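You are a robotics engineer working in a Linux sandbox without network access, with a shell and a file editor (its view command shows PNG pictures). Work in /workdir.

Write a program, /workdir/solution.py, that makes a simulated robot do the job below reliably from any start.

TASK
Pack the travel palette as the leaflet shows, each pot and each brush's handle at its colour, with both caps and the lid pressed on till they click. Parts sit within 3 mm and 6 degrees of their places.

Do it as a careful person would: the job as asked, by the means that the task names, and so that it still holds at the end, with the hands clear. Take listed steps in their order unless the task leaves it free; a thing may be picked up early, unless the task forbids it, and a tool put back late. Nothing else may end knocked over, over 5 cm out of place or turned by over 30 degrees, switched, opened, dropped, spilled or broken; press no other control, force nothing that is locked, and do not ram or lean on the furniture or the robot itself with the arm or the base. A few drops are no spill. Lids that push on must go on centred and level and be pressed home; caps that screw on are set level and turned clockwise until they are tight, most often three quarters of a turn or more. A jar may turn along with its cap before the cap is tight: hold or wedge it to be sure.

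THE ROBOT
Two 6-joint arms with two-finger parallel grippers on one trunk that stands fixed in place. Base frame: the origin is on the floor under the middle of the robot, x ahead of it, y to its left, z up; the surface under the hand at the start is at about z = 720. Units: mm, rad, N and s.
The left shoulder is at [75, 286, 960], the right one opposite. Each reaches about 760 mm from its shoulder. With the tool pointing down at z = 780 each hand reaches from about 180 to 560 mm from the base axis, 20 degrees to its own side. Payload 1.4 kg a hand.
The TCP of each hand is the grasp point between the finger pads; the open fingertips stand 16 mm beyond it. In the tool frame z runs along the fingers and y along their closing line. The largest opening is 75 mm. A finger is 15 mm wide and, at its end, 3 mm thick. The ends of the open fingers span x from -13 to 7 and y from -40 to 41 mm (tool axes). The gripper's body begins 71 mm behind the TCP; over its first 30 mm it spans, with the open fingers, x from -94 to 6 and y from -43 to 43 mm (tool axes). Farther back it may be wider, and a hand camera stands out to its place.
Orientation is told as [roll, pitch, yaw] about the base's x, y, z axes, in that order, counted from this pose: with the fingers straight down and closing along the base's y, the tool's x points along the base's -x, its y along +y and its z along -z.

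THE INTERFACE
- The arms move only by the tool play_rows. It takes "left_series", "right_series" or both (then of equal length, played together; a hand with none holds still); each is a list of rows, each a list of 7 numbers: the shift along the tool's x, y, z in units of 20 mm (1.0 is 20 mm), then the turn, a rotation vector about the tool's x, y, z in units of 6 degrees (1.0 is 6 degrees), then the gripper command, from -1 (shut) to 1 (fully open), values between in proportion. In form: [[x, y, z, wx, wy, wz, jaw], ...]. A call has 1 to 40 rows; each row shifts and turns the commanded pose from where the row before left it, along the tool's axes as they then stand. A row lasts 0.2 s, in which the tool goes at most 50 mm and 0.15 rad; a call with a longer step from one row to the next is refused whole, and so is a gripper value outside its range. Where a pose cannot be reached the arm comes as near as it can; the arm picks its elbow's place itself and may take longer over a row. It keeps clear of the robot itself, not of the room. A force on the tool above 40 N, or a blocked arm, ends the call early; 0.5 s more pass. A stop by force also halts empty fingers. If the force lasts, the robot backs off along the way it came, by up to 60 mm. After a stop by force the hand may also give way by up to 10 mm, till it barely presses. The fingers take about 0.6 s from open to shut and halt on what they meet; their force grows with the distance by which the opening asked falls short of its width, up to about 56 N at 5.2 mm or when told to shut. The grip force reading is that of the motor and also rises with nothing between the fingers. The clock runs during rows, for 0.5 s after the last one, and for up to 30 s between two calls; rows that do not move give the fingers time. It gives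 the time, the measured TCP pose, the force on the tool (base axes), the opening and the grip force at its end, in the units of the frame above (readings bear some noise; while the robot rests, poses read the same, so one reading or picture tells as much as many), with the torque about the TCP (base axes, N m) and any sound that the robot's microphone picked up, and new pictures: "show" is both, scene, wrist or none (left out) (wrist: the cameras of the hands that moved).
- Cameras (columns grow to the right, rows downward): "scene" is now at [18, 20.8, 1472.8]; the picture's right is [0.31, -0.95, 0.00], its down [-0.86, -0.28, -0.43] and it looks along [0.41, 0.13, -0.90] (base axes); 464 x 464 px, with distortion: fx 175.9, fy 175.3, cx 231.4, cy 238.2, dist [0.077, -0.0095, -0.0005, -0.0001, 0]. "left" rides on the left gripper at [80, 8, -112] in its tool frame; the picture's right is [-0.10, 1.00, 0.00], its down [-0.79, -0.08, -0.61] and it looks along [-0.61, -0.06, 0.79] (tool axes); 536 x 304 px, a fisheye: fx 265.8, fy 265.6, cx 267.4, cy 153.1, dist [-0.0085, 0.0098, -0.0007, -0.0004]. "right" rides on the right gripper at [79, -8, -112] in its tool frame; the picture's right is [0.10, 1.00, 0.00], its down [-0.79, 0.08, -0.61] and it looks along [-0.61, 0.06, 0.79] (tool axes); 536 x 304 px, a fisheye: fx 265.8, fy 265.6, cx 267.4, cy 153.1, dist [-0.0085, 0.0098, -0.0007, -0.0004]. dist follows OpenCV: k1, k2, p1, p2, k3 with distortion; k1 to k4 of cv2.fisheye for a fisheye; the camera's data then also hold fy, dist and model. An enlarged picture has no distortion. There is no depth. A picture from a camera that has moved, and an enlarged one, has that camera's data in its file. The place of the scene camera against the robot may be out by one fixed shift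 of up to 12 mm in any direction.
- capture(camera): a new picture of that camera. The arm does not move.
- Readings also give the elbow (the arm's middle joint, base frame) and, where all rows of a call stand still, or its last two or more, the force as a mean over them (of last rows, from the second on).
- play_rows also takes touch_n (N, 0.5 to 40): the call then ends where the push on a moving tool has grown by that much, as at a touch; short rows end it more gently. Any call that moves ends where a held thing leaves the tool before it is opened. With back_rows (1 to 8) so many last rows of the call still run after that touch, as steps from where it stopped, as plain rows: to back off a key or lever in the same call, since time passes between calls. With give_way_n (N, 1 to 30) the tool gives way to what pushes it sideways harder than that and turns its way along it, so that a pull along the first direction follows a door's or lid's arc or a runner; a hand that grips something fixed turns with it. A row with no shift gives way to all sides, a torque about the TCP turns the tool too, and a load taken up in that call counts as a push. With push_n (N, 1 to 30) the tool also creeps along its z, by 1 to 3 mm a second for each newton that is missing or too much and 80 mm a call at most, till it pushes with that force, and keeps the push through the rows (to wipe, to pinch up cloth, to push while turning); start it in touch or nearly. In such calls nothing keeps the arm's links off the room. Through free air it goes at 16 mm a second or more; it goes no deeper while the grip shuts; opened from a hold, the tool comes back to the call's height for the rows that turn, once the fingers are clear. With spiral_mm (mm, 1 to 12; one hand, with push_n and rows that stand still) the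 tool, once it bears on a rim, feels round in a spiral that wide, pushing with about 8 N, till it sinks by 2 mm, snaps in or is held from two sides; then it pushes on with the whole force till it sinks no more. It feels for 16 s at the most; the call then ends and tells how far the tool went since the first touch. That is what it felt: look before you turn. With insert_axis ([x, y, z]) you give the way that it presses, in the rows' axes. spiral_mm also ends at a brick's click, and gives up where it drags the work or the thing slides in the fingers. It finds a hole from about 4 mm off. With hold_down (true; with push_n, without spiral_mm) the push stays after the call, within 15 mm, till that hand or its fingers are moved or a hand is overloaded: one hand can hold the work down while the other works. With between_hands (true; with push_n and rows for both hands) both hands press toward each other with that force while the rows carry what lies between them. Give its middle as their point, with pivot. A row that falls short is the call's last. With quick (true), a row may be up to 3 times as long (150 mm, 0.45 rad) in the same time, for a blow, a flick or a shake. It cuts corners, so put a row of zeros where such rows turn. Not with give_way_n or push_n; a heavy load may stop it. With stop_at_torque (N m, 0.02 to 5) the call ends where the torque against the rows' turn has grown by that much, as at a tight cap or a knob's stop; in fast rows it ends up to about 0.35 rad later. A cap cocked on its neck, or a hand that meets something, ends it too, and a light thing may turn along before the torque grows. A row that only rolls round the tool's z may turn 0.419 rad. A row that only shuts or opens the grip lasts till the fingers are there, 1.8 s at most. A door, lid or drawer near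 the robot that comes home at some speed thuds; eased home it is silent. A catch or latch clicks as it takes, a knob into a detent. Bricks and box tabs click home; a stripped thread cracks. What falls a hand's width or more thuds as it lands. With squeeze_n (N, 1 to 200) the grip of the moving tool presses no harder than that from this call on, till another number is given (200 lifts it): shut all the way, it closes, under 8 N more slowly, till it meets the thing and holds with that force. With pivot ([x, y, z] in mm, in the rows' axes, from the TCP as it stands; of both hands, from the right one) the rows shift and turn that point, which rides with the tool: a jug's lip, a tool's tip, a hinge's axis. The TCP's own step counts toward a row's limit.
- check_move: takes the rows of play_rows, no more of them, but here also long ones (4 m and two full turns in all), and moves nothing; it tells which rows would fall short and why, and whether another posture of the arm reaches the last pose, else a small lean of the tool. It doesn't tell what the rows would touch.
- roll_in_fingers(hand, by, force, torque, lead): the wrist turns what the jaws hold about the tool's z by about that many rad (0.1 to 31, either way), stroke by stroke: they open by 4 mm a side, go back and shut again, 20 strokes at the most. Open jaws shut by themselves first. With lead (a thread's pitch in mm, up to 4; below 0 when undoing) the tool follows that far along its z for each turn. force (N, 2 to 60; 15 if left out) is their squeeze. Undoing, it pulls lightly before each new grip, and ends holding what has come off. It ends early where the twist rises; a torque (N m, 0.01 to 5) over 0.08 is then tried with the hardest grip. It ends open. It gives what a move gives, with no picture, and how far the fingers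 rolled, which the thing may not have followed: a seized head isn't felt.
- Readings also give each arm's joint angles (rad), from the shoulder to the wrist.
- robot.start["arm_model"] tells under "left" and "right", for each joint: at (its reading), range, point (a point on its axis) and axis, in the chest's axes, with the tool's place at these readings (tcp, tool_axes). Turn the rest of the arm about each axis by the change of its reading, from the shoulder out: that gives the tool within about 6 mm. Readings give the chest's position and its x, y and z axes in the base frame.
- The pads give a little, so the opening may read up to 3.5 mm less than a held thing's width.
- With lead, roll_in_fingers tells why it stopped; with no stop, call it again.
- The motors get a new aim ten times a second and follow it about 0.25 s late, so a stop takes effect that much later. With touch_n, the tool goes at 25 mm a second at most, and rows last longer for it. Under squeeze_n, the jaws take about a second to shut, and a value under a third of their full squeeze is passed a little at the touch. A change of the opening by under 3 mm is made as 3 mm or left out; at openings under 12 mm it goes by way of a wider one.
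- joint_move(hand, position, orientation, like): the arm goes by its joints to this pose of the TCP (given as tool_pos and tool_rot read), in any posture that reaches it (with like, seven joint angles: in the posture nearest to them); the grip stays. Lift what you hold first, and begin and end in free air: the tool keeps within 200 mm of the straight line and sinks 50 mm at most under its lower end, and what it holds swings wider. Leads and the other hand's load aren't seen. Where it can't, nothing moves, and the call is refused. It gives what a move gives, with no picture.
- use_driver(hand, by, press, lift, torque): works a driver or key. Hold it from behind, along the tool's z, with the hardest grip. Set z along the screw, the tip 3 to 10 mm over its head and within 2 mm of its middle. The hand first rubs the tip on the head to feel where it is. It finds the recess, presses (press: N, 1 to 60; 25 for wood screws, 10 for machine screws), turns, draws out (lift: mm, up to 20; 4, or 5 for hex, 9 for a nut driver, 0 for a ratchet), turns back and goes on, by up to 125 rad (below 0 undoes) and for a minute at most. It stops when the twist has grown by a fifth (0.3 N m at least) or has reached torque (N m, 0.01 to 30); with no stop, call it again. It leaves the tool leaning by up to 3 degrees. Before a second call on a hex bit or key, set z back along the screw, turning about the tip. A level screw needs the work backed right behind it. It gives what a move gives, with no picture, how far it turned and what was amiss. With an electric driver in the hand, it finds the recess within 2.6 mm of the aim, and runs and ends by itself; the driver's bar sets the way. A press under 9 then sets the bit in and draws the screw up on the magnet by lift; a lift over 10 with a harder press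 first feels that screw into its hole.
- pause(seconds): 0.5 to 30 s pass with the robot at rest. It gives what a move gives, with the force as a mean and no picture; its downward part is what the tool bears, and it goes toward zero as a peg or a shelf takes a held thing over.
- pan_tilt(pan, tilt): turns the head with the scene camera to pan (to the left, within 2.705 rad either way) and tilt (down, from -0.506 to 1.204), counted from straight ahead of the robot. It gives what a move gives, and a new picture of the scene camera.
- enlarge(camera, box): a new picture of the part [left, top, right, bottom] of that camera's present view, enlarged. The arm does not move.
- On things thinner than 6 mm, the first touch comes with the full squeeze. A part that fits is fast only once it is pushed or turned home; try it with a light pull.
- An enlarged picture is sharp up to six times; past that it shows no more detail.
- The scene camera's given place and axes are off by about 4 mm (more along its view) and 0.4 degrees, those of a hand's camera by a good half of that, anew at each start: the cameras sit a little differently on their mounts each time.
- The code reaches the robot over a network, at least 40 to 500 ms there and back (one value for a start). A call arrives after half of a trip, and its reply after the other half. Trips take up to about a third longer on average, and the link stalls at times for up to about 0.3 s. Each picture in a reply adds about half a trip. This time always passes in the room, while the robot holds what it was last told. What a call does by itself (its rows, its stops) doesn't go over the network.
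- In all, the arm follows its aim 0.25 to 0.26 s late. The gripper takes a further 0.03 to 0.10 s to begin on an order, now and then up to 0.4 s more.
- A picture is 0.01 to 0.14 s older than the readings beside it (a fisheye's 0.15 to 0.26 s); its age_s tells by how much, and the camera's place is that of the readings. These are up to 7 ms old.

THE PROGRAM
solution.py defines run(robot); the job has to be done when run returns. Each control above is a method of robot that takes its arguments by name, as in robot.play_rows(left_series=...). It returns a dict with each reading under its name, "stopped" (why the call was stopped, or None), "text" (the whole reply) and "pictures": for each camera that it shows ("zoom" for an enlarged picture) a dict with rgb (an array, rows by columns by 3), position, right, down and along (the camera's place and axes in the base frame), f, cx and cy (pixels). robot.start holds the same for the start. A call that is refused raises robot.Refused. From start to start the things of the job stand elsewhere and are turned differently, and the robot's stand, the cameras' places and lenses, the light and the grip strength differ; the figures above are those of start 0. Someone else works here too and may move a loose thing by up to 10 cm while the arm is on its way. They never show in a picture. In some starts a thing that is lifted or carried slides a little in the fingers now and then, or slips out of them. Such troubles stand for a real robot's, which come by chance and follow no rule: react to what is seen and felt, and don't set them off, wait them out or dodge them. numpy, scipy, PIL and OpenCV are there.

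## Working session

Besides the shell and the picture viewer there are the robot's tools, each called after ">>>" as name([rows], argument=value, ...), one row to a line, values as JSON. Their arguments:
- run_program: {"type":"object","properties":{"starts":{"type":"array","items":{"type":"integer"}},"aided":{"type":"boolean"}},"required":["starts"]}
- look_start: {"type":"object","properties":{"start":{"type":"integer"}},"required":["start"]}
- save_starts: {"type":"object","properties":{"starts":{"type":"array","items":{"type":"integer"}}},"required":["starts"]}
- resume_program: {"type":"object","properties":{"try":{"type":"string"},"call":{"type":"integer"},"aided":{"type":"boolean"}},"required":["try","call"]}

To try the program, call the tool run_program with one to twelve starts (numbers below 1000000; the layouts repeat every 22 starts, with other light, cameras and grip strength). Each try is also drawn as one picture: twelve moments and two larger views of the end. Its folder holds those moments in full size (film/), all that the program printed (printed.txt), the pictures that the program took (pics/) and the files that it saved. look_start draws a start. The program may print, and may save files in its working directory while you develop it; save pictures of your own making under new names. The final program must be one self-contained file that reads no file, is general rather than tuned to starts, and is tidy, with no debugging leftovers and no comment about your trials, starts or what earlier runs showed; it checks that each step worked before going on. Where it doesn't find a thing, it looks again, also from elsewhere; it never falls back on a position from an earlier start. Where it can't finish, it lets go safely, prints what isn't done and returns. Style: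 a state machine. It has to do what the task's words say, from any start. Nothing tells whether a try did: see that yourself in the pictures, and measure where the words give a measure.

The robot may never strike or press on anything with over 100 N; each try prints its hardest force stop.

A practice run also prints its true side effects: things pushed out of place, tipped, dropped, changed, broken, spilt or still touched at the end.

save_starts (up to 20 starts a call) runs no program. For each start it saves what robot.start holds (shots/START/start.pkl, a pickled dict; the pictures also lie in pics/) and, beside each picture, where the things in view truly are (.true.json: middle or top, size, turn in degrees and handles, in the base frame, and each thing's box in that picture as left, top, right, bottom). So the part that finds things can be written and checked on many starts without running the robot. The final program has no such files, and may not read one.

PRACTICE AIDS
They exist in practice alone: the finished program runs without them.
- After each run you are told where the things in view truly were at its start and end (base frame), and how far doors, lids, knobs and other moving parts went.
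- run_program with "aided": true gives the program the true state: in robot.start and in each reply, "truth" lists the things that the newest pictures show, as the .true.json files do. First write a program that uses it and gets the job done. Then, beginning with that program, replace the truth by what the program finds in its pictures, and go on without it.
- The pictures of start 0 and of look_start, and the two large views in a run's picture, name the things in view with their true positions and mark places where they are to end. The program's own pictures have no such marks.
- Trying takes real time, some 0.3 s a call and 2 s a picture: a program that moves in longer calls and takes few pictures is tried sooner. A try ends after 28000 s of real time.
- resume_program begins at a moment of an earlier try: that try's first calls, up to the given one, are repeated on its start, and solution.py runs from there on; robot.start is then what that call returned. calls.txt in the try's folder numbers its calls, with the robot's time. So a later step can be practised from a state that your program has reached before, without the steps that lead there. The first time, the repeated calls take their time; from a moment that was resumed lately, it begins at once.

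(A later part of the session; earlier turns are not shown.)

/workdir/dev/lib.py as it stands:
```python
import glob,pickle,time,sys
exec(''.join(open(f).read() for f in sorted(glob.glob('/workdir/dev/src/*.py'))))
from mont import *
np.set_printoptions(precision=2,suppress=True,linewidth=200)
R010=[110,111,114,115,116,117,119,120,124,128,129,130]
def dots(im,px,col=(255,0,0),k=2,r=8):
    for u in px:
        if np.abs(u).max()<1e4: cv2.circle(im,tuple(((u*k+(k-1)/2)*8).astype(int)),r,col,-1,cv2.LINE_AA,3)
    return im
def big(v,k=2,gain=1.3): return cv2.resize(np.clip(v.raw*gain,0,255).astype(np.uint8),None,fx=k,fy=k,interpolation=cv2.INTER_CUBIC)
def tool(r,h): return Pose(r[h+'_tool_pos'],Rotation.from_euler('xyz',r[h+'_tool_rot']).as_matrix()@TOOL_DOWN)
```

```bash
cd /workdir/dev/src; cat a_geometry.py b_view.py c_tray.py
```

```text
"""Packs the travel palette: pots, then caps, then brushes, then the lid.

The head camera surveys the table, the hand cameras guide every grasp and every
placement, and each arm's errors are learnt from pictures of the tray.
Lengths are in mm and angles in rad. The world frame is the robot's base frame
as the head camera first sees it.
"""
import itertools
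from dataclasses import dataclass, field

import cv2
import numpy as np
from scipy.spatial.transform import Rotation

# ---------------------------------------------------------------- geometry

X, Y, Z = np.eye(3)
DEG = np.pi / 180
TOOL_DOWN = np.diag([-1.0, 1.0, -1.0])
norm = np.linalg.norm


def unit(v):
    return v / (norm(v, axis=-1, keepdims=True) + 1e-12)


def turn(vector):
    return Rotation.from_rotvec(vector).as_matrix()


def turn_of(matrix):
    return Rotation.from_matrix(matrix).as_rotvec()


def angle_between(a, b):
    return np.arctan2(norm(np.cross(a, b), axis=-1), np.sum(a * b, axis=-1))


def swing(a, b):
    """The smallest rotation that takes direction a to direction b."""
    axis = np.cross(a, b)
    if norm(axis) < 1e-9:
        axis = np.cross(a, X if abs(a[0]) < 0.9 else Y)
    return turn(unit(axis) * angle_between(a, b))


def tool_axes(yaw, pitch):
    """Fingers down, turned by yaw and pointing outward by pitch."""
    return turn(Z * yaw) @ turn(-Y * pitch) @ TOOL_DOWN


def circle(centre, radius, angles):
    """Points and tangents of a circle about the z axis."""
    c, s = np.cos(angles), np.sin(angles)
    return centre + radius * np.c_[c, s, 0 * c], np.c_[-s, c, 0 * c]


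def around(count):
    return (np.arange(count) + 0.5) * 2 * np.pi / count


def segment(a, b, count):
    """Points and tangents inside the straight line from a to b."""
    a, b = np.array(a, float), np.array(b, float)
    share = np.linspace(0, 1, count + 2)[1:-1, None]
    return a + (b - a) * share, np.tile(unit(b - a), (count, 1))


def rectangle(x0, x1, y0, y1, z, count):
    corners = [(x0, y0, z), (x1, y0, z), (x1, y1, z), (x0, y1, z)]
    return [segment(corners[i - 1], corners[i], count) for i in range(4)]


def corners_of(box):
    return np.array(list(itertools.product(box[0:2], box[2:4], box[4:6])), float)


def joined(edges):
    return np.vstack([e[0] for e in edges]), np.vstack([e[1] for e in edges])


class Pose:
    """A rigid placement: position p and rotation matrix R."""

    def __init__(self, p=(0, 0, 0), R=np.eye(3)):
        self.p, self.R = np.array(p, float), np.array(R, float)

    def __matmul__(self, other):
        return Pose(self.p + self.R @ other.p, self.R @ other.R)

    def __call__(self, points):
        return self.p + np.asarray(points, float) @ self.R.T

    def __sub__(self, other):
        """The shift and turn, in world axes, that lead from other to self."""
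        return np.r_[self.p - other.p, turn_of(self.R @ other.R.T)]

    @property
    def inv(self):
        return Pose(-self.p @ self.R, self.R.T)

    @property
    def axis(self):
        return self.R[:, 2]

    def shifted(self, shift):
        return Pose(self.p + shift, self.R)

    def nudged(self, step):
        return Pose(self.p + step[:3], turn(step[3:]) @ self.R)

    def toward(self, other, share):
        return self.nudged((other - self) * share)


# ---------------------------------------------------------------- pictures

# Ranges of hue (degrees), saturation and brightness (the board's is 1).
PAINTS = {
    "red": ((346, 367), (0.52, 2), (0.25, 9)),
    "brown": ((6, 26), (0.28, 0.73), (0.08, 0.90)),
    "orange": ((13, 35), (0.58, 2), (0.18, 9)),
    "brass": ((37, 50), (0.42, 0.72), (0.35, 9)),
    "yellow": ((44, 62), (0.58, 2), (0.25, 9)),
    "green": ((70, 118), (0.32, 2), (0.10, 9)),
    "azure": ((206, 228), (0.38, 2), (0.20, 9)),
    "blue": ((227, 260), (0.33, 2), (0.12, 9)),
    "purple": ((292, 346), (0.27, 2), (0.20, 9)),
    "white": (None, (-1, 0.26), (0.40, 9)),
    "black": (None, (-1, 0.36), (-1, 0.45)),
    "board": ((27, 44), (0.25, 0.52), (0.35, 9)),
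    "table": ((90, 165), (0.09, 0.34), (0.22, 0.9)),
    "cloth": ((204, 230), (0.14, 0.40), (0.20, 9)),
}


def within(value, limits, softness):
    inside = np.minimum(value - limits[0], limits[1] - value)
    return np.clip(inside / softness + 0.5, 0, 1)


def camera_pose(picture):
    u, _, v = np.linalg.svd(np.array([picture["right"], picture["down"], picture["along"]]).T)
    return Pose(picture["position"], u @ v)


class View:
    """An enlarged (pinhole) picture and the pose of the camera that took it."""

    def __init__(self, picture, pose, balance=(1, 1, 1)):
        self.pose = pose
        self.f = float(picture["f"])
        self.centre = np.array([picture["cx"], picture["cy"]], float)
        self.raw = cv2.GaussianBlur(picture["rgb"].astype(np.float32), (0, 0), 0.8)
        self.size = np.array(self.raw.shape[1::-1])
        self.whole, self.free = np.ones((2, *self.raw.shape[:2]), np.uint8)
        self.set_balance(balance)

    def set_balance(self, balance):
        rgb = self.raw * np.float32(balance)
        self.tones = np.sqrt(rgb + 10) * 20
        self.hue, self.saturation, value = cv2.split(cv2.cvtColor(rgb + 2, cv2.COLOR_RGB2HSV))
        self.brightness, self.paints = value / np.percentile(value, 70), {}
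        board = self.paint("board") > 0.9
        if board.mean() > 0.03:
            self.brightness = value / np.median(value[board])
        self.paints = {}

    def paint(self, name):
        """For each pixel, how well it matches a paint, from 0 to 1."""
        if name not in self.paints:
            hues, saturations, values = PAINTS[name]
            match = within(self.saturation, saturations, 0.1) * within(self.brightness, values, 0.14)
            if hues:
                middle = np.mean(hues)
                match *= within((self.hue - middle + 180) % 360 - 180 + middle, hues, 6)
            else:
                match *= 1 - np.maximum(self.paint("table"), self.paint("cloth"))
            self.paints[name] = match.astype(np.float32)
        return self.paints[name]

    def depth(self, points):
        return (points - self.pose.p) @ self.pose.axis

    def project(self, points):
        local = (np.asarray(points, float) - self.pose.p) @ self.pose.R
        return local[..., :2] / np.maximum(local[..., 2:], 1.0) * self.f + self.centre

    def ray(self, pixels):
        flat = (np.asarray(pixels, float) - self.centre) / self.f
        return np.concatenate([flat, np.ones_like(flat[..., :1])], -1) @ self.pose.R.T

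    def hit(self, pixels, z):
        """Where the rays through pixels meet the level plane at height z."""
        ray = self.ray(pixels)
        return self.pose.p + ray * (z - self.pose.p[2]) / np.minimum(ray[..., 2:], -1e-3)

    def sample(self, image, pixels):
        grid = np.asarray(pixels, np.float32).reshape(len(pixels), -1, 2)
        values = cv2.remap(image, grid[..., 0], grid[..., 1], cv2.INTER_LINEAR)
        return values.reshape(np.shape(pixels)[:-1] + image.shape[2:])

    def shows(self, points, free=None):
        pixels = self.project(points)
        inside = (pixels > 3).all(-1) & (pixels < self.size - 4).all(-1) & (self.depth(points) > 20)
        column, row = np.clip(pixels, 0, self.size - 1).astype(int).T
        return inside & ((self.free if free is None else free)[row, column] > 0)

    def cover(self, mask, points, margin=0):
        """Clears the outline of a convex body in a mask."""
        points = points[self.depth(points) > 10]
        if len(points) > 2:
            hull = cv2.convexHull(np.clip(self.project(points), -4e3, 4e3).astype(np.int32))
            cv2.fillConvexPoly(mask, hull, 0)
            if margin:
                cv2.polylines(mask, [hull], True, 0, 2 * margin)


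@dataclass
class Fit:
    """A body's pose as measured in one view."""
    pose: Pose
    information: np.ndarray = field(default_factory=lambda: np.zeros((6, 6)))
    matched: int = 0
    support: float = 0.0
    colour: float = 0.0
    rare: bool = False

    @property
    def score(self):
        return self.support + self.colour - 0.15 * self.rare

    @property
    def merit(self):
        """Ranks poses of the same thing: one that explains more edges is better, a rare stance is worse."""
        return self.score + 1.5 * np.log(1 + self.matched) - 0.35 * self.rare


def spread(shift, tilt):
    """The information matrix of a pose that is known to these deviations."""
    return np.diag(1 / np.r_[np.ones(3) * shift, np.ones(3) * tilt] ** 2)


def edge_profiles(view, points, tangents, reach):
    """Contrast across projected edges, in half pixel steps from -reach to reach."""
    pixels = view.project(points)
    along = unit(view.project(points + 0.1 * tangents) - pixels)
    across = np.c_[-along[:, 1], along[:, 0]]
    steps = np.arange(-reach - 1, reach + 1.1, 0.5)
    grid = (pixels[:, None, None] + across[:, None, None] * steps[:, None, None]
            + along[:, None, None] * np.array([-1.5, 0, 1.5])[:, None])
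    colours = view.sample(view.tones, grid).mean(2)
    return pixels, across, steps[1:-1], norm(colours[:, 2:] - colours[:, :-2], axis=2)


def find_edges(view, points, tangents, reach):
    """For each edge point: its normal, the offset to the edge that is seen, and if there is one."""
    _, across, steps, contrast = edge_profiles(view, points, tangents, reach)
    before, middle, after = contrast[:, :-2], contrast[:, 1:-1], contrast[:, 2:]
    peaks = middle * ((middle >= before) & (middle >= after))
    best = np.argmax(np.sqrt(peaks) / (1 + (steps[1:-1] / reach) ** 2), axis=1)
    a, b, c, peak = (v[np.arange(len(points)), best] for v in (before, middle, after, peaks))
    offset = steps[best + 1] + 0.5 * np.clip(0.5 * (a - c) / np.minimum(a - 2 * b + c, -1e-6), -1, 1)
    return across, offset, peak > 3


def pixel_rates(view, pose, points, directions):
    """How the pixels of a body's points move along directions with the body's pose."""
    local = (points - view.pose.p) @ view.pose.R
    slant = -np.sum(directions * local[:, :2], axis=1) / local[:, 2]
    rate = (np.c_[directions, slant] * view.f / local[:, 2:]) @ view.pose.R.T
    return np.c_[rate, np.cross(points - pose.p, rate)]


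def fit_edges(view, edges_at, pose, prior, reaches, free=None, mean=None):
    """Moves a body till its edges lie on those of the picture."""
    mean, fit = mean or pose, Fit(pose)
    for reach in reaches:
        points, tangents = edges_at(pose, view.pose.p)
        shown = view.shows(points, free)
        if shown.sum() < 12:
            return Fit(pose)
        points, tangents = points[shown], tangents[shown]
        across, offset, found = find_edges(view, points, tangents, reach)
        rates = pixel_rates(view, pose, points, across)
        step, scale = np.zeros(6), max(0.6, reach / 4)
        for _ in range(6):
            weight = found / (1 + ((offset - rates @ step) / scale) ** 2) / (2 * scale) ** 2
            information = (rates.T * weight) @ rates
            step = np.linalg.solve(information + prior, (rates.T * weight) @ offset - prior @ (pose - mean))
        pose = pose.nudged(step)
        matched = found & (np.abs(offset - rates @ step) < 0.9)
        fit = Fit(pose, information, int(matched.sum()), float(matched.mean()))
    return fit


def slide_edges(view, edges_at, pose, reach, free=None):
    """Shifts a body across the view to where its edges meet the most contrast."""
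    points, tangents = edges_at(pose, view.pose.p)
    shown = view.shows(points, free)
    if shown.sum() < 12:
        return pose
    points = points[shown]
    _, across, steps, contrast = edge_profiles(view, points, tangents[shown], 1.5 * reach)
    contrast = cv2.GaussianBlur(np.minimum(contrast, 15), (13, 1), 2.5)
    shifts = np.array(list(itertools.product(np.arange(-reach, reach + 1), repeat=2)))
    index = np.round((shifts @ across.T - steps[0]) * 2).astype(int)
    best = shifts[np.argmax(contrast[np.arange(len(points)), index].sum(1))]
    return pose.shifted(view.pose.R[:, :2] @ best * np.median(view.depth(points)) / view.f)


# ---------------------------------------------------------------- the tray
# The tray's frame lies under its middle on the board, x across it, y along it.

TABLE_Z, BOARD_Z = 720.0, 729.0
BOARD_HALF = (165.0, 440.0)
WORK_AREA = (-235, 290, -530, 530)
LEAFLET, LEAFLET_SLOPE = (183, 345, -175, 285), 1.75
REST_X, REST_Y, REST_SLOTS = (-54.5, 27.4), (-303, -188), (-199.5, -246, -291.5)
DECK, WELL_FLOOR, BAY_FLOOR, MIXING_FLOOR, LEDGE, LIP = 15.2, 4.4, 4.8, 7.7, 17.4, 26.0
WELL_X, WELL_RADIUS, DOT_X, BAY_DOT_X = 75.0, 18.16, 45.65, -73.22
WELL_Y = 122.56 - 54.07 * np.arange(4)
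WELLS = {paint: np.array([side * WELL_X, y, WELL_FLOOR])
         for side, paints in ((1, ("blue", "black", "green", "red")),
                              (-1, ("white", "brown", "orange", "yellow")))
         for paint, y in zip(paints, WELL_Y)}
SLOTS = {"black": -85.63, "purple": -111.6, "orange": -137.6}
MIXING = (-34.24, 34.24, -58.74, 141.61)
LIP_INNER, LIP_OUTER, LEDGE_OUTER = (103.77, 151.36), (107.26, 154.98), (111.3, 159.1)
DIVIDER = (-71.87, -68.33)
RIBS = ((34.45, 6.5), (-47.31, 5.45))
RIB_HALF, NOTCH, RIB_TOP = 2.87, 14.0, 20.1
DOTS = ([(paint, np.array([np.sign(well[0]) * DOT_X + 1, well[1], DECK])) for paint, well in WELLS.items()]
        + [(paint, np.array([BAY_DOT_X - 1, y, BAY_FLOOR])) for paint, y in SLOTS.items()])


def centred(half):
    return (-half[0], half[0], -half[1], half[1])


def frame_boxes(inner, outer, top):
    return [(-outer[0], outer[0], -outer[1], -inner[1], 0, top), (-outer[0], outer[0], inner[1], outer[1], 0, top),
            (-outer[0], -inner[0], -outer[1], outer[1], 0, top), (inner[0], outer[0], -outer[1], outer[1], 0, top)]


def tray_walls():
    boxes = frame_boxes(LIP_INNER, LEDGE_OUTER, LEDGE) + frame_boxes(LIP_INNER, LIP_OUTER, LIP)
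    boxes.append((-LIP_INNER[0], LIP_INNER[0], *DIVIDER, 0, LIP))
    for x, half in RIBS:
        boxes.append((x - RIB_HALF, x + RIB_HALF, -LIP_INNER[1], DIVIDER[0], 0, NOTCH))
        ends = [DIVIDER[0]] + [y + side * half for y in SLOTS.values() for side in (1, -1)] + [-LIP_INNER[1]]
        boxes += [(x - RIB_HALF, x + RIB_HALF, low, high, 0, RIB_TOP) for high, low in zip(ends[::2], ends[1::2])]
    return np.array(boxes)


def dab(x, y, z, first, second):
    """The outline of a colour dot, which is two overlapping discs (dx, dy, radius)."""
    return [circle(np.array([x + dx, y + dy, z]), radius, np.radians(angles))
            for (dx, dy, radius), angles in ((first, np.arange(34, 200, 22.5)), (second, np.arange(236, 360, 22.5)))]


def tray_marks():
    """Edges that can't be mistaken for their neighbours."""
    edges = rectangle(*MIXING, DECK, 30)
    for x, y, _ in WELLS.values():
        edges.append(circle(np.array([x, y, DECK]), WELL_RADIUS, around(32)))
        edges += dab(np.sign(x) * DOT_X, y, DECK, (0.35, 1.25, 6.18), (1.83, -1.43, 5.8))
    for y in SLOTS.values():
        edges += dab(BAY_DOT_X, y, BAY_FLOOR, (-1.88, 1.24, 7.87), (0.01, -1.91, 7.31))
    return edges


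def tray_lines():
    edges = (rectangle(*centred(LIP_OUTER), LIP, 40) + rectangle(*centred(LIP_INNER), LIP, 40)
             + rectangle(*centred(LEDGE_OUTER), LEDGE, 40))
    edges += [segment((-LIP_INNER[0], y, LIP), (LIP_INNER[0], y, LIP), 30) for y in DIVIDER]
    for (x, half), y, side in itertools.product(RIBS, SLOTS.values(), (-1, 1)):
        edges.append(segment((x + side * RIB_HALF, y - half, NOTCH), (x + side * RIB_HALF, y + half, NOTCH), 3))
        edges.append(segment((x - RIB_HALF, y + side * half, RIB_TOP), (x + RIB_HALF, y + side * half, RIB_TOP), 2))
    return edges


TRAY_WALLS = tray_walls()


def behind_boxes(points, eye, boxes):
    rays = unit(eye - points)[:, None] + 1e-9
    low, high = ((side - points[:, None]) / rays for side in (boxes[:, 0::2] + 0.05, boxes[:, 1::2] - 0.05))
    enter, leave = np.minimum(low, high).max(2), np.maximum(low, high).min(2)
    return ((leave > enter) & (leave > 0)).any(1)


def edge_model(edges, boxes):
    """A function that gives those edges of a body which its boxes don't hide."""
    points, tangents = joined(edges)

    def edges_at(pose, eye):
        seen = ~behind_boxes(points, pose.inv(eye), boxes)
        return pose(points[seen]), tangents[seen] @ pose.R.T
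    return edges_at


TRAY_MARKS = edge_model(tray_marks(), TRAY_WALLS)
TRAY_EDGES = edge_model(tray_marks() + tray_lines(), TRAY_WALLS)


def search_tray(view, guess, reach, turns):
    """Finds the pattern of colour dots within reach of a guess; gives a rough pose or None."""
    cell, slack = 2.0, 5
    axis = np.arange(-reach - 190, reach + 190, cell)
    plane = np.stack(np.meshgrid(axis, axis, [DECK], indexing="ij"), -1)[:, :, 0]
    pixels = view.project(guess(plane))
    dots = [dot for dot in DOTS if dot[0] not in ("white", "black")]
    white = view.sample(view.paint("white"), pixels)
    spots, loose = {}, {}
    for paint in {dot[0] for dot in dots}:
        flat = view.sample(view.paint(paint), pixels)
        spots[paint] = (cv2.GaussianBlur(flat, (0, 0), 1.5) - 1.3 * cv2.blur(flat, (13, 13))) * cv2.blur(white, (13, 13))
        loose[paint] = cv2.GaussianBlur(cv2.dilate(spots[paint].clip(0, 0.2), np.ones((slack, slack))), (0, 0), 1)
    span, best = int(2 * reach / cell), (0, None)
    for angle in turns:
        starts = [np.round((turn(Z * angle) @ point + 190)[:2] / cell).astype(int) for _, point in dots]
        total = sum(loose[paint][i:i + span, j:j + span] for (paint, _), (i, j) in zip(dots, starts))
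        if total.max() > best[0]:
            best = total.max(), np.array(starts) + np.unravel_index(total.argmax(), total.shape), angle, total
    if best[1] is None:
        return None
    pairs = []
    for (paint, point), (i, j) in zip(dots, best[1]):
        patch = spots[paint][i - slack:i + slack + 1, j - slack:j + slack + 1]
        if patch.max() > 0.05:
            weight = (patch - 0.5 * patch.max()).clip(0)[..., None]
            near = pixels[i - slack:i + slack + 1, j - slack:j + slack + 1]
            pairs.append((point, (near * weight).sum((0, 1)) / weight.sum()))
    if len(pairs) < 3:
        return None
    shift = np.array(np.unravel_index(best[3].argmax(), best[3].shape)) * cell - reach
    start = pose = guess @ Pose([*shift, 0], turn(Z * best[2]))
    points, seen = (np.array(column) for column in zip(*pairs))
    prior = spread(15, 0.05)
    for _ in range(5):
        miss = seen - view.project(pose(points))
        weight = np.tile(1 / (1 + norm(miss, axis=1) ** 2 / 9), 2)
        rates = np.vstack([pixel_rates(view, pose, pose(points), np.tile(d, (len(points), 1))) for d in np.eye(2)])
        pose = pose.nudged(np.linalg.solve((rates.T * weight) @ rates + prior,
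                                           (rates.T * weight) @ miss.T.ravel() - prior @ (pose - start)))
    return pose


def fit_tray(view, pose, prior, free=None, reach=6):
    rough = fit_edges(view, TRAY_MARKS, pose, prior, (reach, (reach + 2) / 2), free)
    return fit_edges(view, TRAY_EDGES, rough.pose, prior, (3, 2, 2), free, pose)


def white_balance(view, tray):
    """Gains that make the tray's deck grey, or None if too little of it shows."""
    points = tray([(side * x, y, DECK) for side in (1, -1) for x in (45, 58, 92) for y in WELL_Y[1:] + 27])
    points = points[view.shows(points)]
    if len(points) < 5:
        return None
    colours = view.sample(view.raw, view.project(points))
    return np.median(colours.mean(1, keepdims=True) / colours, axis=0)
```

```bash
cd /workdir/runs; sed -n '/PLAN white pot cap/,$p' 020_start225/debug.txt | cut -c1-190 | head -120
```

```text
#398 676s PLAN white pot cap right -12/-20>-59/-20 final
  #400 track A0 s0.98 c0.93 [ 0.9 -0.6 -0. ] z734.7 tilt0
  #403 track A0 s0.98 c0.94 [-0.2 -0.2 -0. ] z734.7 tilt0
  #407 lower from [0. 0.] to [-0.5  0.2  0.   0.1  0. ] gap -0.5 F 1.0
  #408 grasp open 33.9 [ 0.3  0.  -2.  -0.  -0.1  0.1]
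  #410 inspect 1 held [ 0.1  0.2 -1.8 -0.  -0.1  0.1] to go [  3.2   2.6 -36.6   0.3   0.3  -0.4] misfit 4.3
  #415 inspect 1 held [-1.1  0.3  0.6 -0.  -0.1  0.1] to go [ 1.7  3.2 -5.8  0.4 -0.4  0.1] misfit 3.8
  #419 inspect 1 held [-1.2  0.4  0.8 -0.1 -0.1  0.1] to go [ 2.2  4.8 -5.8  0.6 -0.3  0.1] misfit 5.6
  #423 inspect 1 held [-1.3  0.4  1.  -0.1 -0.1  0.1] to go [  2.    3.6 -10.    0.8  -0.4  -0. ] misfit 4.4
  #427 inspect 1 held [-1.3  0.4  1.  -0.2 -0.1  0. ] to go [ 2.9  2.7 -8.3  0.7 -0.4 -0.1] misfit 4.2
  #433 lower from [3.1 2.9] to [ 1.8  0.3 -0.3 -0.1 -0.2] gap 6.9 F 1.2
   #437 {'stopped': 'stopped in row 6 (right hand): the force on the tool passed its limit at 40 N (the readings are from after the stop); the commanded pose is now the measured one'}
Trouble in press: the right arm was held up: stopped in row 6 (right hand): the force on the tool passed its limit at 40 N (the readings are from after the stop); the commanded pose is now t
  #439 inspect 0 held [ 1.2  0.5 -4.  -0.1 -0.1  0. ] to go [  0.3   3.8 -58.2   2.5   1.    0.2] misfit 4.5
  #449 lower from [-5.4  5.3] to [-6.1  5.9  1.8  1.7 -0.2] gap 10.4 F 5.9
  #456 track A0 s0.64 c0.90 [ -6.5 -77.   -9. ] z725.7 tilt0
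#456 770s PLAN white pot cap right -84/25>59/24 final
  #458 track A0 s0.47 c0.78 [-1.8 -6.8  0. ] z725.7 tilt0
  #461 track A0 s0.49 c0.79 [ 2.3 -0.5 -0. ] z725.7 tilt0
  #465 lower from [0. 0.] to [-0.6  1.5  0.4  0.   0. ] gap 22.3 F 13.9
Trouble in grasp: the fingers met something by the white pot cap
#475 SURVEY tray [415.1  76.9 729. ] lost [] packed 8
  OFF white pot cap [  4.   -5.   -9.3   0.  144. ]
#475 801s PLAN white pot cap right -36/0>0/0 [276.  -53.  734.7]
  #477 track A0 s0.64 c0.80 [ 4.4  1.6 -7.8] z717.9 tilt4
  #480 track A0 s0.59 c0.81 [-2.4  0.2  7.8] z725.7 tilt0
  #485 lower from [0. 0.] to [ 0.2  0.2 -0.  -0.   0.1] gap 31.7 F 22.2
Trouble in grasp: the fingers met something by the white pot cap
#494 SURVEY tray [415.1  76.9 729. ] lost [] packed 8
  OFF white pot cap [  4.2  -5.9  -9.3   0.  144. ]
#494 834s PLAN white pot cap right -59/0>0/0 [276.  -53.  734.7]
  #496 track A0 s0.74 c0.84 [ 0.5 -1.3 -5.6] z720.1 tilt4
  #499 track A0 s0.59 c0.85 [-0.5  0.5  3.6] z723.7 tilt11
  #503 lower from [0. 0.] to [-0.8  0.8  0.3  0.3  0.1] gap 28.1 F 20.8
Trouble in grasp: the fingers met something by the white pot cap
#512 SURVEY tray [415.1  76.9 729. ] lost [] packed 8
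  OFF white pot cap [  4.   -5.6  -9.3   0.  145. ]
#512 865s PLAN white pot cap right -84/0>0/0 [276.  -53.  734.7]
  #514 track A0 s0.53 c0.90 [-4.3  2.4  3.8] z729.5 tilt6
  #517 track A0 s0.63 c0.92 [-3.3  3.2  3.8] z733.3 tilt3
  #526 lower from [0. 0.] to [-0.5 -0.6  0.   0.2 -0. ] gap -0.6 F 1.1
  #527 grasp open 34.2 [ 3.5 -0.  -1.4 -0.   1.7 -0.2]
  #529 inspect 0 held [  4.5  -0.2  -3.6  -0.1 -21.4  -0.2] to go [  5.7   8.8 -44.3   2.2  23.8  -0.2] misfit 10.4
  #531 inspect 0 held [  4.5  -0.2  -3.5  -0.1 -21.4  -0.2] to go [ -1.4   3.8 -37.3   1.2   1.1   0.3] misfit 4.4
  #537 lower from [-0.2  3. ] to [-0.5  3.   0.9 -0.  -0. ] gap 25.0 F 9.1
  #544 track A0 s0.47 c0.76 [ -0.9 -24.6  -8.3] z726.4 tilt1
  #546 track A0 s0.97 c0.85 [-1.8 -2.1  8.3] z734.7 tilt0
#546 SEEK white pot cap choose
#547 933s PLAN white pot cap left 12/-4>-24/-5 final
  #549 track A0 s0.94 c0.90 [-0.4  1.3  0. ] z734.7 tilt0
  #552 track A0 s0.97 c0.87 [-1.  -0.6 -0. ] z734.7 tilt0
  #557 lower from [0. 0.] to [-0.7 -0.5  0.   0.  -0.1] gap -0.5 F 1.4
  #558 grasp open 33.3 [ 1.   0.  -0.3  0.   0.3 -0.2]
  #560 inspect 1 held [ 0.2  0.1 -0.4 -0.   0.3 -0.2] to go [ -0.3   4.6 -38.9   0.4  -0.2  -0.4] misfit 4.9
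  #564 inspect 0 held [ 0.1  0.  -0.5 -0.1  0.2 -0.2] to go [ -0.5  -0.7 -12.1  -0.    0.1   0.3] misfit 0.9
  #567 inspect 0 held [ 0.1 -0.  -0.3 -0.1  0.2 -0.2] to go [  0.   -0.3 -11.2  -0.   -0.1   0.1] misfit 0.3
  #572 inspect 0 held [ 0.  -0.  -0.3 -0.   0.2 -0.2] to go [  0.   -0.2 -11.8  -0.   -0.   -0. ] misfit 0.2
  #575 inspect 0 held [ 0.  -0.  -0.3  0.   0.2 -0.2] to go [  0.1   0.1 -12.3   0.   -0.1   0. ] misfit 0.2
  #579 lower from [0.  0.2] to [-0.5  0.4  0.2  0.1  0.4] gap 9.9 F 5.9
  #583 inspect 1 held [ 0.   0.  -0.2 -0.   0.2 -0.2] to go [ -1.1   2.  -27.9   0.5  -0.2   0.4] misfit 2.6
  #583 AGAIN white pot cap
  #589 inspect 0 held [ 0.2  0.1 -0.5 -0.1  0.2 -0.2] to go [ -1.   -0.3 -11.7  -0.1   0.1   0.3] misfit 1.2
  #593 inspect 0 held [ 0.   0.  -0.2 -0.1  0.2 -0.2] to go [ -0.1  -0.1 -11.3  -0.1  -0.    0. ] misfit 0.2
  #598 inspect 0 held [-0.1 -0.  -0.1 -0.   0.2 -0.2] to go [ -0.2   0.  -10.7   0.    0.1   0. ] misfit 0.2
  #603 inspect 0 held [-0.   0.  -0.1 -0.1  0.2 -0.2] to go [ -1.2   0.4 -12.4   0.1   0.3  -0.1] misfit 1.4
  #607 lower from [-0.   0.1] to [-1.4 -0.1  0.1  0.2 -0.1] gap 9.4 F 4.5
  #612 inspect 1 held [-0.1  0.   0.1 -0.1  0.2 -0.2] to go [ -2.6   3.2 -28.    0.1  -0.5  -0.3] misfit 4.2
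  #612 AGAIN white pot cap
  #618 inspect 0 held [ 0.   0.  -0.2 -0.1  0.2 -0.2] to go [ -0.3   0.2 -12.2  -0.    0.2  -0. ] misfit 0.4
  #622 inspect 0 held [ 0.1  0.1 -0.3 -0.2  0.2 -0.2] to go [ -0.    0.1 -12.7  -0.1   0.    0. ] misfit 0.1
  #627 inspect 0 held [ 0.1  0.  -0.4 -0.1  0.2 -0.2] to go [ -0.9  -0.6 -12.2   0.    0.2  -0. ] misfit 1.1
  #630 inspect 0 held [ 0.1 -0.  -0.4 -0.1  0.2 -0.2] to go [  0.1  -0.5 -11.7   0.   -0.   -0. ] misfit 0.6
  #634 lower from [ 0.1 -0.3] to [-1.6  0.3  0.1  0.2  0. ] gap 9.6 F 4.4
  #639 inspect 1 held [-0.   0.  -0.1 -0.1  0.2 -0.2] to go [ -7.1   2.3 -27.4  -0.2  -1.5  -0.2] misfit 7.3
  #639 AGAIN white pot cap
  #645 inspect 0 held [-0.1 -0.  -0.1 -0.1  0.2 -0.2] to go [ -1.3   0.4 -12.5   0.1   0.1  -0.1] misfit 1.4
  #649 inspect 0 held [-0.1 -0.  -0.1 -0.   0.2 -0.2] to go [ -0.1  -0.4 -11.9  -0.1  -0.1   0. ] misfit 0.4
  #653 inspect 0 held [-0.1 -0.   0.   0.   0.2 -0.2] to go [ -0.6  -0.1 -11.9   0.1   0.1  -0. ] misfit 0.6
  #656 inspect 0 held [-0.1 -0.   0.   0.   0.2 -0.2] to go [  0.2  -0.  -12.6   0.1  -0.    0. ] misfit 0.2
  #662 lower from [-0.   0.9] to [-1.5  0.6  0.1  0.3 -0. ] gap 9.3 F 3.8
  #667 inspect 1 held [-0.1  0.   0.1 -0.   0.2 -0.2] to go [ -1.4   5.  -30.1   0.5  -0.1  -0.6] misfit 5.5
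  #667 AGAIN white pot cap
  #671 inspect 0 held [-0.1  0.   0.   0.   0.2 -0.2] to go [  0.2   0.2 -12.7   0.1   0.1  -0. ] misfit 0.3
  #675 inspect 0 held [-0.1 -0.  -0.1  0.   0.2 -0.2] to go [ -0.7   0.2 -12.8   0.1   0.    0.3] misfit 0.9
  #678 inspect 0 held [-0.1 -0.   0.   0.1  0.2 -0.2] to go [  0.1   0.1 -10.9   0.2   0.1   0.1] misfit 0.2
  #683 inspect 0 held [-0.1 -0.   0.   0.1  0.2 -0.2] to go [ -0.4  -0.7 -11.7   0.2   0.    0.2] misfit 0.8
  #688 lower from [-0.1 -0.4] to [-1.2  0.6  0.   0.3  0. ] gap 9.1 F 4.5
  #693 inspect 1 held [-0.1  0.  -0.   0.   0.2 -0.2] to go [ -2.3   0.7 -30.6   0.8  -0.2  -0.5] misfit 2.6
  #693 AGAIN white pot cap
  #697 inspect 0 held [-0.   0.  -0.1 -0.   0.2 -0.2] to go [ -0.1   0.1 -12.1  -0.3   0.2   0.1] misfit 0.2
  #700 inspect 0 held [-0.1 -0.  -0.   0.   0.2 -0.2] to go [ -0.4  -0.2 -11.8  -0.2   0.1  -0.1] misfit 0.6
  #705 inspect 0 held [ 0.   0.  -0.2 -0.   0.2 -0.2] to go [ -0.7  -0.1 -13.7   0.2   0.3   0.1] misfit 0.8
  #708 inspect 0 held [-0.1  0.   0.  -0.   0.2 -0.2] to go [ -0.   -0.1 -11.5  -0.2   0.   -0.1] misfit 0.2
  #714 lower from [ 1.4 -0.6] to [-0.4  0.5  0.2  0.3  0.1] gap 9.4 F 5.2
Trouble in lift_again: the white pot cap doesn't go into its place
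  #722 inspect 0 held [-0.1  0.1  0.   0.1  0.2 -0.2] to go [ -4.3   4.2 -41.7   0.6   0.1  -0.2] misfit 6.3
  #724 inspect 0 held [-0.2  0.1  0.2  0.1  0.2 -0.2] to go [ -2.8   3.5 -40.7   0.4   0.3  -0.1] misfit 4.6
  #731 lower from [0.4 0.5] to [0.3 1.9 0.  0.1 0.1] gap 7.2 F 2.2
  #738 track A0 s0.96 c0.89 [ 3.7 -5.5 -0. ] z734.7 tilt0
#738 1146s PLAN white pot cap left 35/0>0/0 final
  #740 track A0 s1.00 c0.84 [ 0.1 -0.7  0. ] z734.7 tilt0
  #743 track A0 s0.95 c0.51 [-0.   0.1 -0. ] z734.7 tilt0
  #747 lower from [0. 0.] to [ 0.4 -1.2 -0.4 -0.1 -0.1] gap -1.2 F 0.4
  #748 grasp open 33.9 [ 0.5 -0.  -2.1 -0.   0.5 -0.1]
  #750 inspect 1 held [ 0.5  0.  -2.1  0.1  0.5 -0.1] to go [ -0.5   0.  -38.3   0.2  -0.2  -0.5] misfit 0.7
  #753 inspect 1 held [ 0.5 -0.1 -2.   0.1  0.5 -0.1] to go [ -1.2   1.2 -12.    0.1   0.3   0.1] misfit 1.9
  #757 inspect 1 held [ 0.5 -0.1 -1.9  0.2  0.5 -0.1] to go [ -0.4   0.3 -11.9   0.1   0.2   0.3] misfit 0.6
  #760 lower from [-0.4  0.3] to [ 0.7  0.1  0.  -0.2  0.1] gap 10.0 F 6.3
  #765 inspect 1 held [ 0.5 -0.1 -1.9  0.3  0.5 -0.1] to go [ -3.4   2.1 -33.7   0.1  -0.5  -0.2] misfit 4.0
  #765 AGAIN white pot cap
  #770 inspect 1 held [ 0.5 -0.1 -1.9  0.3  0.5 -0.1] to go [ -1.1   0.7 -12.8  -0.1   0.   -0.1] misfit 1.4
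  #774 inspect 1 held [ 0.5 -0.  -2.   0.3  0.5 -0.1] to go [  0.7  -0.3 -12.3  -0.1   0.1   0.2] misfit 0.8
  #777 lower from [ 0.7 -0.3] to [ 1.  -0.2 -0.1 -0.1  0.1] gap 10.0 F 5.9
  #782 inspect 1 held [ 0.5 -0.  -2.   0.3  0.4 -0.1] to go [  2.6   1.5 -31.1   0.4  -0.6  -0.2] misfit 3.3
  #782 AGAIN white pot cap
  #785 inspect 1 held [ 0.5 -0.1 -1.9  0.3  0.4 -0.1] to go [ -0.6   0.3 -12.4   0.2  -0.1   0.1] misfit 0.7
  #788 lower from [-0.6  0.3] to [-0.5  0.8  0.2 -0.1  0.1] gap 9.8 F 6.0
  #793 inspect 1 held [ 0.5 -0.  -2.   0.3  0.4 -0.1] to go [ -5.3   1.9 -30.8   0.8  -0.6  -0. ] misfit 5.6
  #793 AGAIN white pot cap
  #798 inspect 1 held [ 0.5 -0.  -2.   0.3  0.4 -0.1] to go [ -0.7   1.1 -11.4  -0.1   0.1  -0.2] misfit 1.4
```

```bash
cd /workdir/dev; export OMP_NUM_THREADS=1; cat a6.py | head -40; python a6.py 020_start225 406 440 right "white pot cap" "titanium white pot" "palette tray" | cut -c1-220; python sn.py 020_start225 410 415 419 427
```

```text
from rp import *
import sys
np.set_printoptions(precision=1,suppress=True,linewidth=220)
run,a,b,hand=sys.argv[1],int(sys.argv[2]),int(sys.argv[3]),sys.argv[4]
d,st,L=getlog(run)
for i in range(a-1,b):
    n,k,r=L[i]
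    if isinstance(r,str): print(i+1,n,r); continue
    if n=='enlarge':
        print(i+1,n,[(t['name'][-10:],np.array(t['centre'])) for t in r.get('truth') or [] if any(w in t['name'] for w in sys.argv[5:])]); continue
    if hand+'_series' not in k: print(i+1,n,'other'); continue
    print(i+1,len(k[hand+'_series']),np.array(r[hand+'_tool_pos']),np.degrees(r[hand+'_tool_rot']),'F',np.array(r[hand+'_contact_force']),'q',np.round(r[hand+'_joint angles'],3).tolist(),r[hand+'_opening'],r['stopped'] or '')
406 2 [ 289.2 -331.2  755.3] [  0.7  22.7 -14. ] F [-1.1  0.6  0.1] q [-0.175, 0.754, 0.0, 1.925, 0.859, 1.532, 0.065] 49.9 
407 2 [ 289.3 -331.8  751.6] [  0.7  22.6 -14.1] F [0.3 0.5 1. ] q [-0.176, 0.763, 0.0, 1.925, 0.846, 1.532, 0.065] 49.9 
408 2 [ 288.4 -331.8  750.5] [  0.7  22.9 -14. ] F [-0.3  0.   0.6] q [-0.178, 0.77, 0.0, 1.923, 0.846, 1.532, 0.063] 33.9 
409 26 [340.9 191.1 816.7] [ -2.9  21.6 -62.1] F [-2.2 -2.6  0.4] q [0.878, 1.215, 0.0, 0.689, 1.136, 1.204, 1.972] 33.9 
410 enlarge [(' white pot', array([339., 201., 749.])), ('te pot cap', array([336., 199., 800.])), ('lette tray', array([415.,  80., 742.]))]
411 4 [342.3 189.9 797.6] [ -3.7  21.9 -63.1] F [-0.3 -0.7  1.5] q [0.873, 1.243, 0.0, 0.712, 1.094, 1.194, 1.979] 33.9 
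412 3 [341.6 191.2 789.1] [ -3.5  21.9 -62.9] F [3.1 3.7 0.7] q [0.874, 1.251, 0.0, 0.731, 1.063, 1.196, 1.981] 33.6 
413 2 [341.1 191.4 788.9] [ -3.7  21.8 -62.9] F [-1.8 -1.8  0.3] q [0.876, 1.258, 0.0, 0.717, 1.073, 1.196, 1.979] 33.6 
414 2 [341.9 191.1 788.9] [ -3.6  21.8 -62.9] F [-0.6  0.3  0.8] q [0.874, 1.258, 0.0, 0.716, 1.073, 1.196, 1.979] 33.6 
415 enlarge [(' white pot', array([340., 202., 750.])), ('te pot cap', array([337., 198., 772.])), ('lette tray', array([415.,  80., 742.]))]
416 2 [340.8 189.8 789.9] [ -3.6  21.5 -62.8] F [ 5.1  5.1 -0.3] q [0.876, 1.248, 0.0, 0.731, 1.072, 1.201, 1.977] 33.6 
417 2 [340.5 189.9 789.4] [ -3.7  21.6 -62.9] F [ 2.5  2.6 -0.2] q [0.876, 1.25, 0.0, 0.731, 1.07, 1.199, 1.979] 33.6 
418 2 [340.5 189.9 789.4] [ -3.7  21.6 -62.9] F [2.2 2.4 0.3] q [0.876, 1.25, 0.0, 0.731, 1.07, 1.199, 1.979] 33.6 
419 enlarge [(' white pot', array([340., 202., 749.])), ('te pot cap', array([337., 197., 772.])), ('lette tray', array([415.,  80., 742.]))]
420 2 [339.  190.4 791.6] [ -4.   21.7 -62.9] F [ 0.3  0.3 -0.6] q [0.878, 1.253, 0.0, 0.714, 1.089, 1.196, 1.976] 33.6 
421 2 [339.9 189.9 791.5] [ -4.1  21.7 -62.9] F [-2.2 -2.1  0.3] q [0.876, 1.253, 0.0, 0.714, 1.089, 1.196, 1.976] 33.6 
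422 2 [340.1 191.5 793.5] [ -4.   21.5 -62.8] F [-1.4 -1.6  0.7] q [0.878, 1.262, 0.0, 0.688, 1.107, 1.199, 1.977] 33.6 
423 enlarge [(' white pot', array([340., 202., 749.])), ('te pot cap', array([337., 198., 777.])), ('lette tray', array([415.,  80., 742.]))]
424 2 [341.  193.1 792. ] [ -3.5  21.9 -62.6] F [-1.3 -2.1  0.2] q [0.878, 1.265, 0.0, 0.689, 1.091, 1.196, 1.977] 33.6 
425 2 [340.4 192.5 792.2] [ -3.7  21.7 -62.7] F [-0.9  0.5 -0.6] q [0.878, 1.265, 0.0, 0.689, 1.098, 1.197, 1.977] 33.6 
426 2 [339.5 192.4 792.3] [ -4.   21.7 -62.7] F [0.4 0.1 0.1] q [0.88, 1.264, 0.0, 0.689, 1.101, 1.196, 1.977] 33.6 
427 enlarge [(' white pot', array([340., 202., 749.])), ('te pot cap', array([336., 199., 775.])), ('lette tray', array([415.,  80., 742.]))]
428 2 [338.7 191.5 789.6] [ -4.4  21.8 -63.2] F [-2.2 -2.2 -0.6] q [0.878, 1.265, 0.0, 0.698, 1.094, 1.192, 1.983] 33.6 
429 2 [340.6 190.9 789.7] [ -4.2  21.7 -63.2] F [5.4 6.1 0.4] q [0.876, 1.264, 0.0, 0.702, 1.091, 1.194, 1.981] 33.6 
430 2 [339.9 191.1 789.2] [ -4.3  21.7 -63.2] F [1.6 1.5 1.7] q [0.878, 1.264, 0.0, 0.702, 1.091, 1.194, 1.981] 33.6 
431 2 [340.3 192.2 788.9] [ -3.7  22.  -62.6] F [1.2 2.2 1.5] q [0.878, 1.262, 0.0, 0.71, 1.077, 1.192, 1.976] 33.6 
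432 2 [340.8 192.6 788.5] [ -3.6  22.  -62.6] F [-1.  -1.8  2. ] q [0.878, 1.264, 0.0, 0.709, 1.075, 1.192, 1.976] 33.6 
433 2 [341.  193.9 788.2] [ -3.2  22.3 -62.4] F [0.1 0.8 1.2] q [0.878, 1.262, 0.0, 0.712, 1.065, 1.19, 1.976] 33.6 
434 10 [340.  192.9 784.9] [ -2.7  21.8 -62. ] F [ 0.7  0.2 10.8] q [0.88, 1.253, 0.0, 0.742, 1.042, 1.201, 1.974] 33.6 
435 8 [339.4 191.9 782.6] [ -2.4  21.7 -61.6] F [-2.6 -2.8 15.8] q [0.881, 1.244, 0.0, 0.768, 1.021, 1.204, 1.967] 33.6 
436 7 [338.4 190.2 778.3] [ -2.1  21.2 -61. ] F [-0.3 -1.6 21.3] q [0.883, 1.241, 0.0, 0.789, 1.005, 1.215, 1.96] 33.9 
437 7 [340.8 195.9 778.7] [ -0.4  21.9 -60.4] F [1.4 0.2 1.5] q [0.885, 1.239, 0.0, 0.796, 0.969, 1.213, 1.963] 33.9 stopped in row 6 (right hand): the force on the tool passed its limit at 40 N (the readings are from af
438 28 [ 288.2 -336.1  806.4] [ -2.   21.4 -15.2] F [0.2 0.  1.2] q [-0.173, 0.599, 0.0, 1.923, 0.997, 1.573, 0.087] 33.9 
439 enlarge [(' white pot', array([340., 203., 749.])), ('te pot cap', array([ 284., -336.,  794.]))]
440 7 [ 291.4 -340.1  771.6] [ -1.   21.2 -14.7] F [-0.5  0.3  1. ] q [-0.188, 0.695, 0.0, 1.929, 0.888, 1.564, 0.063] 33.9 
```

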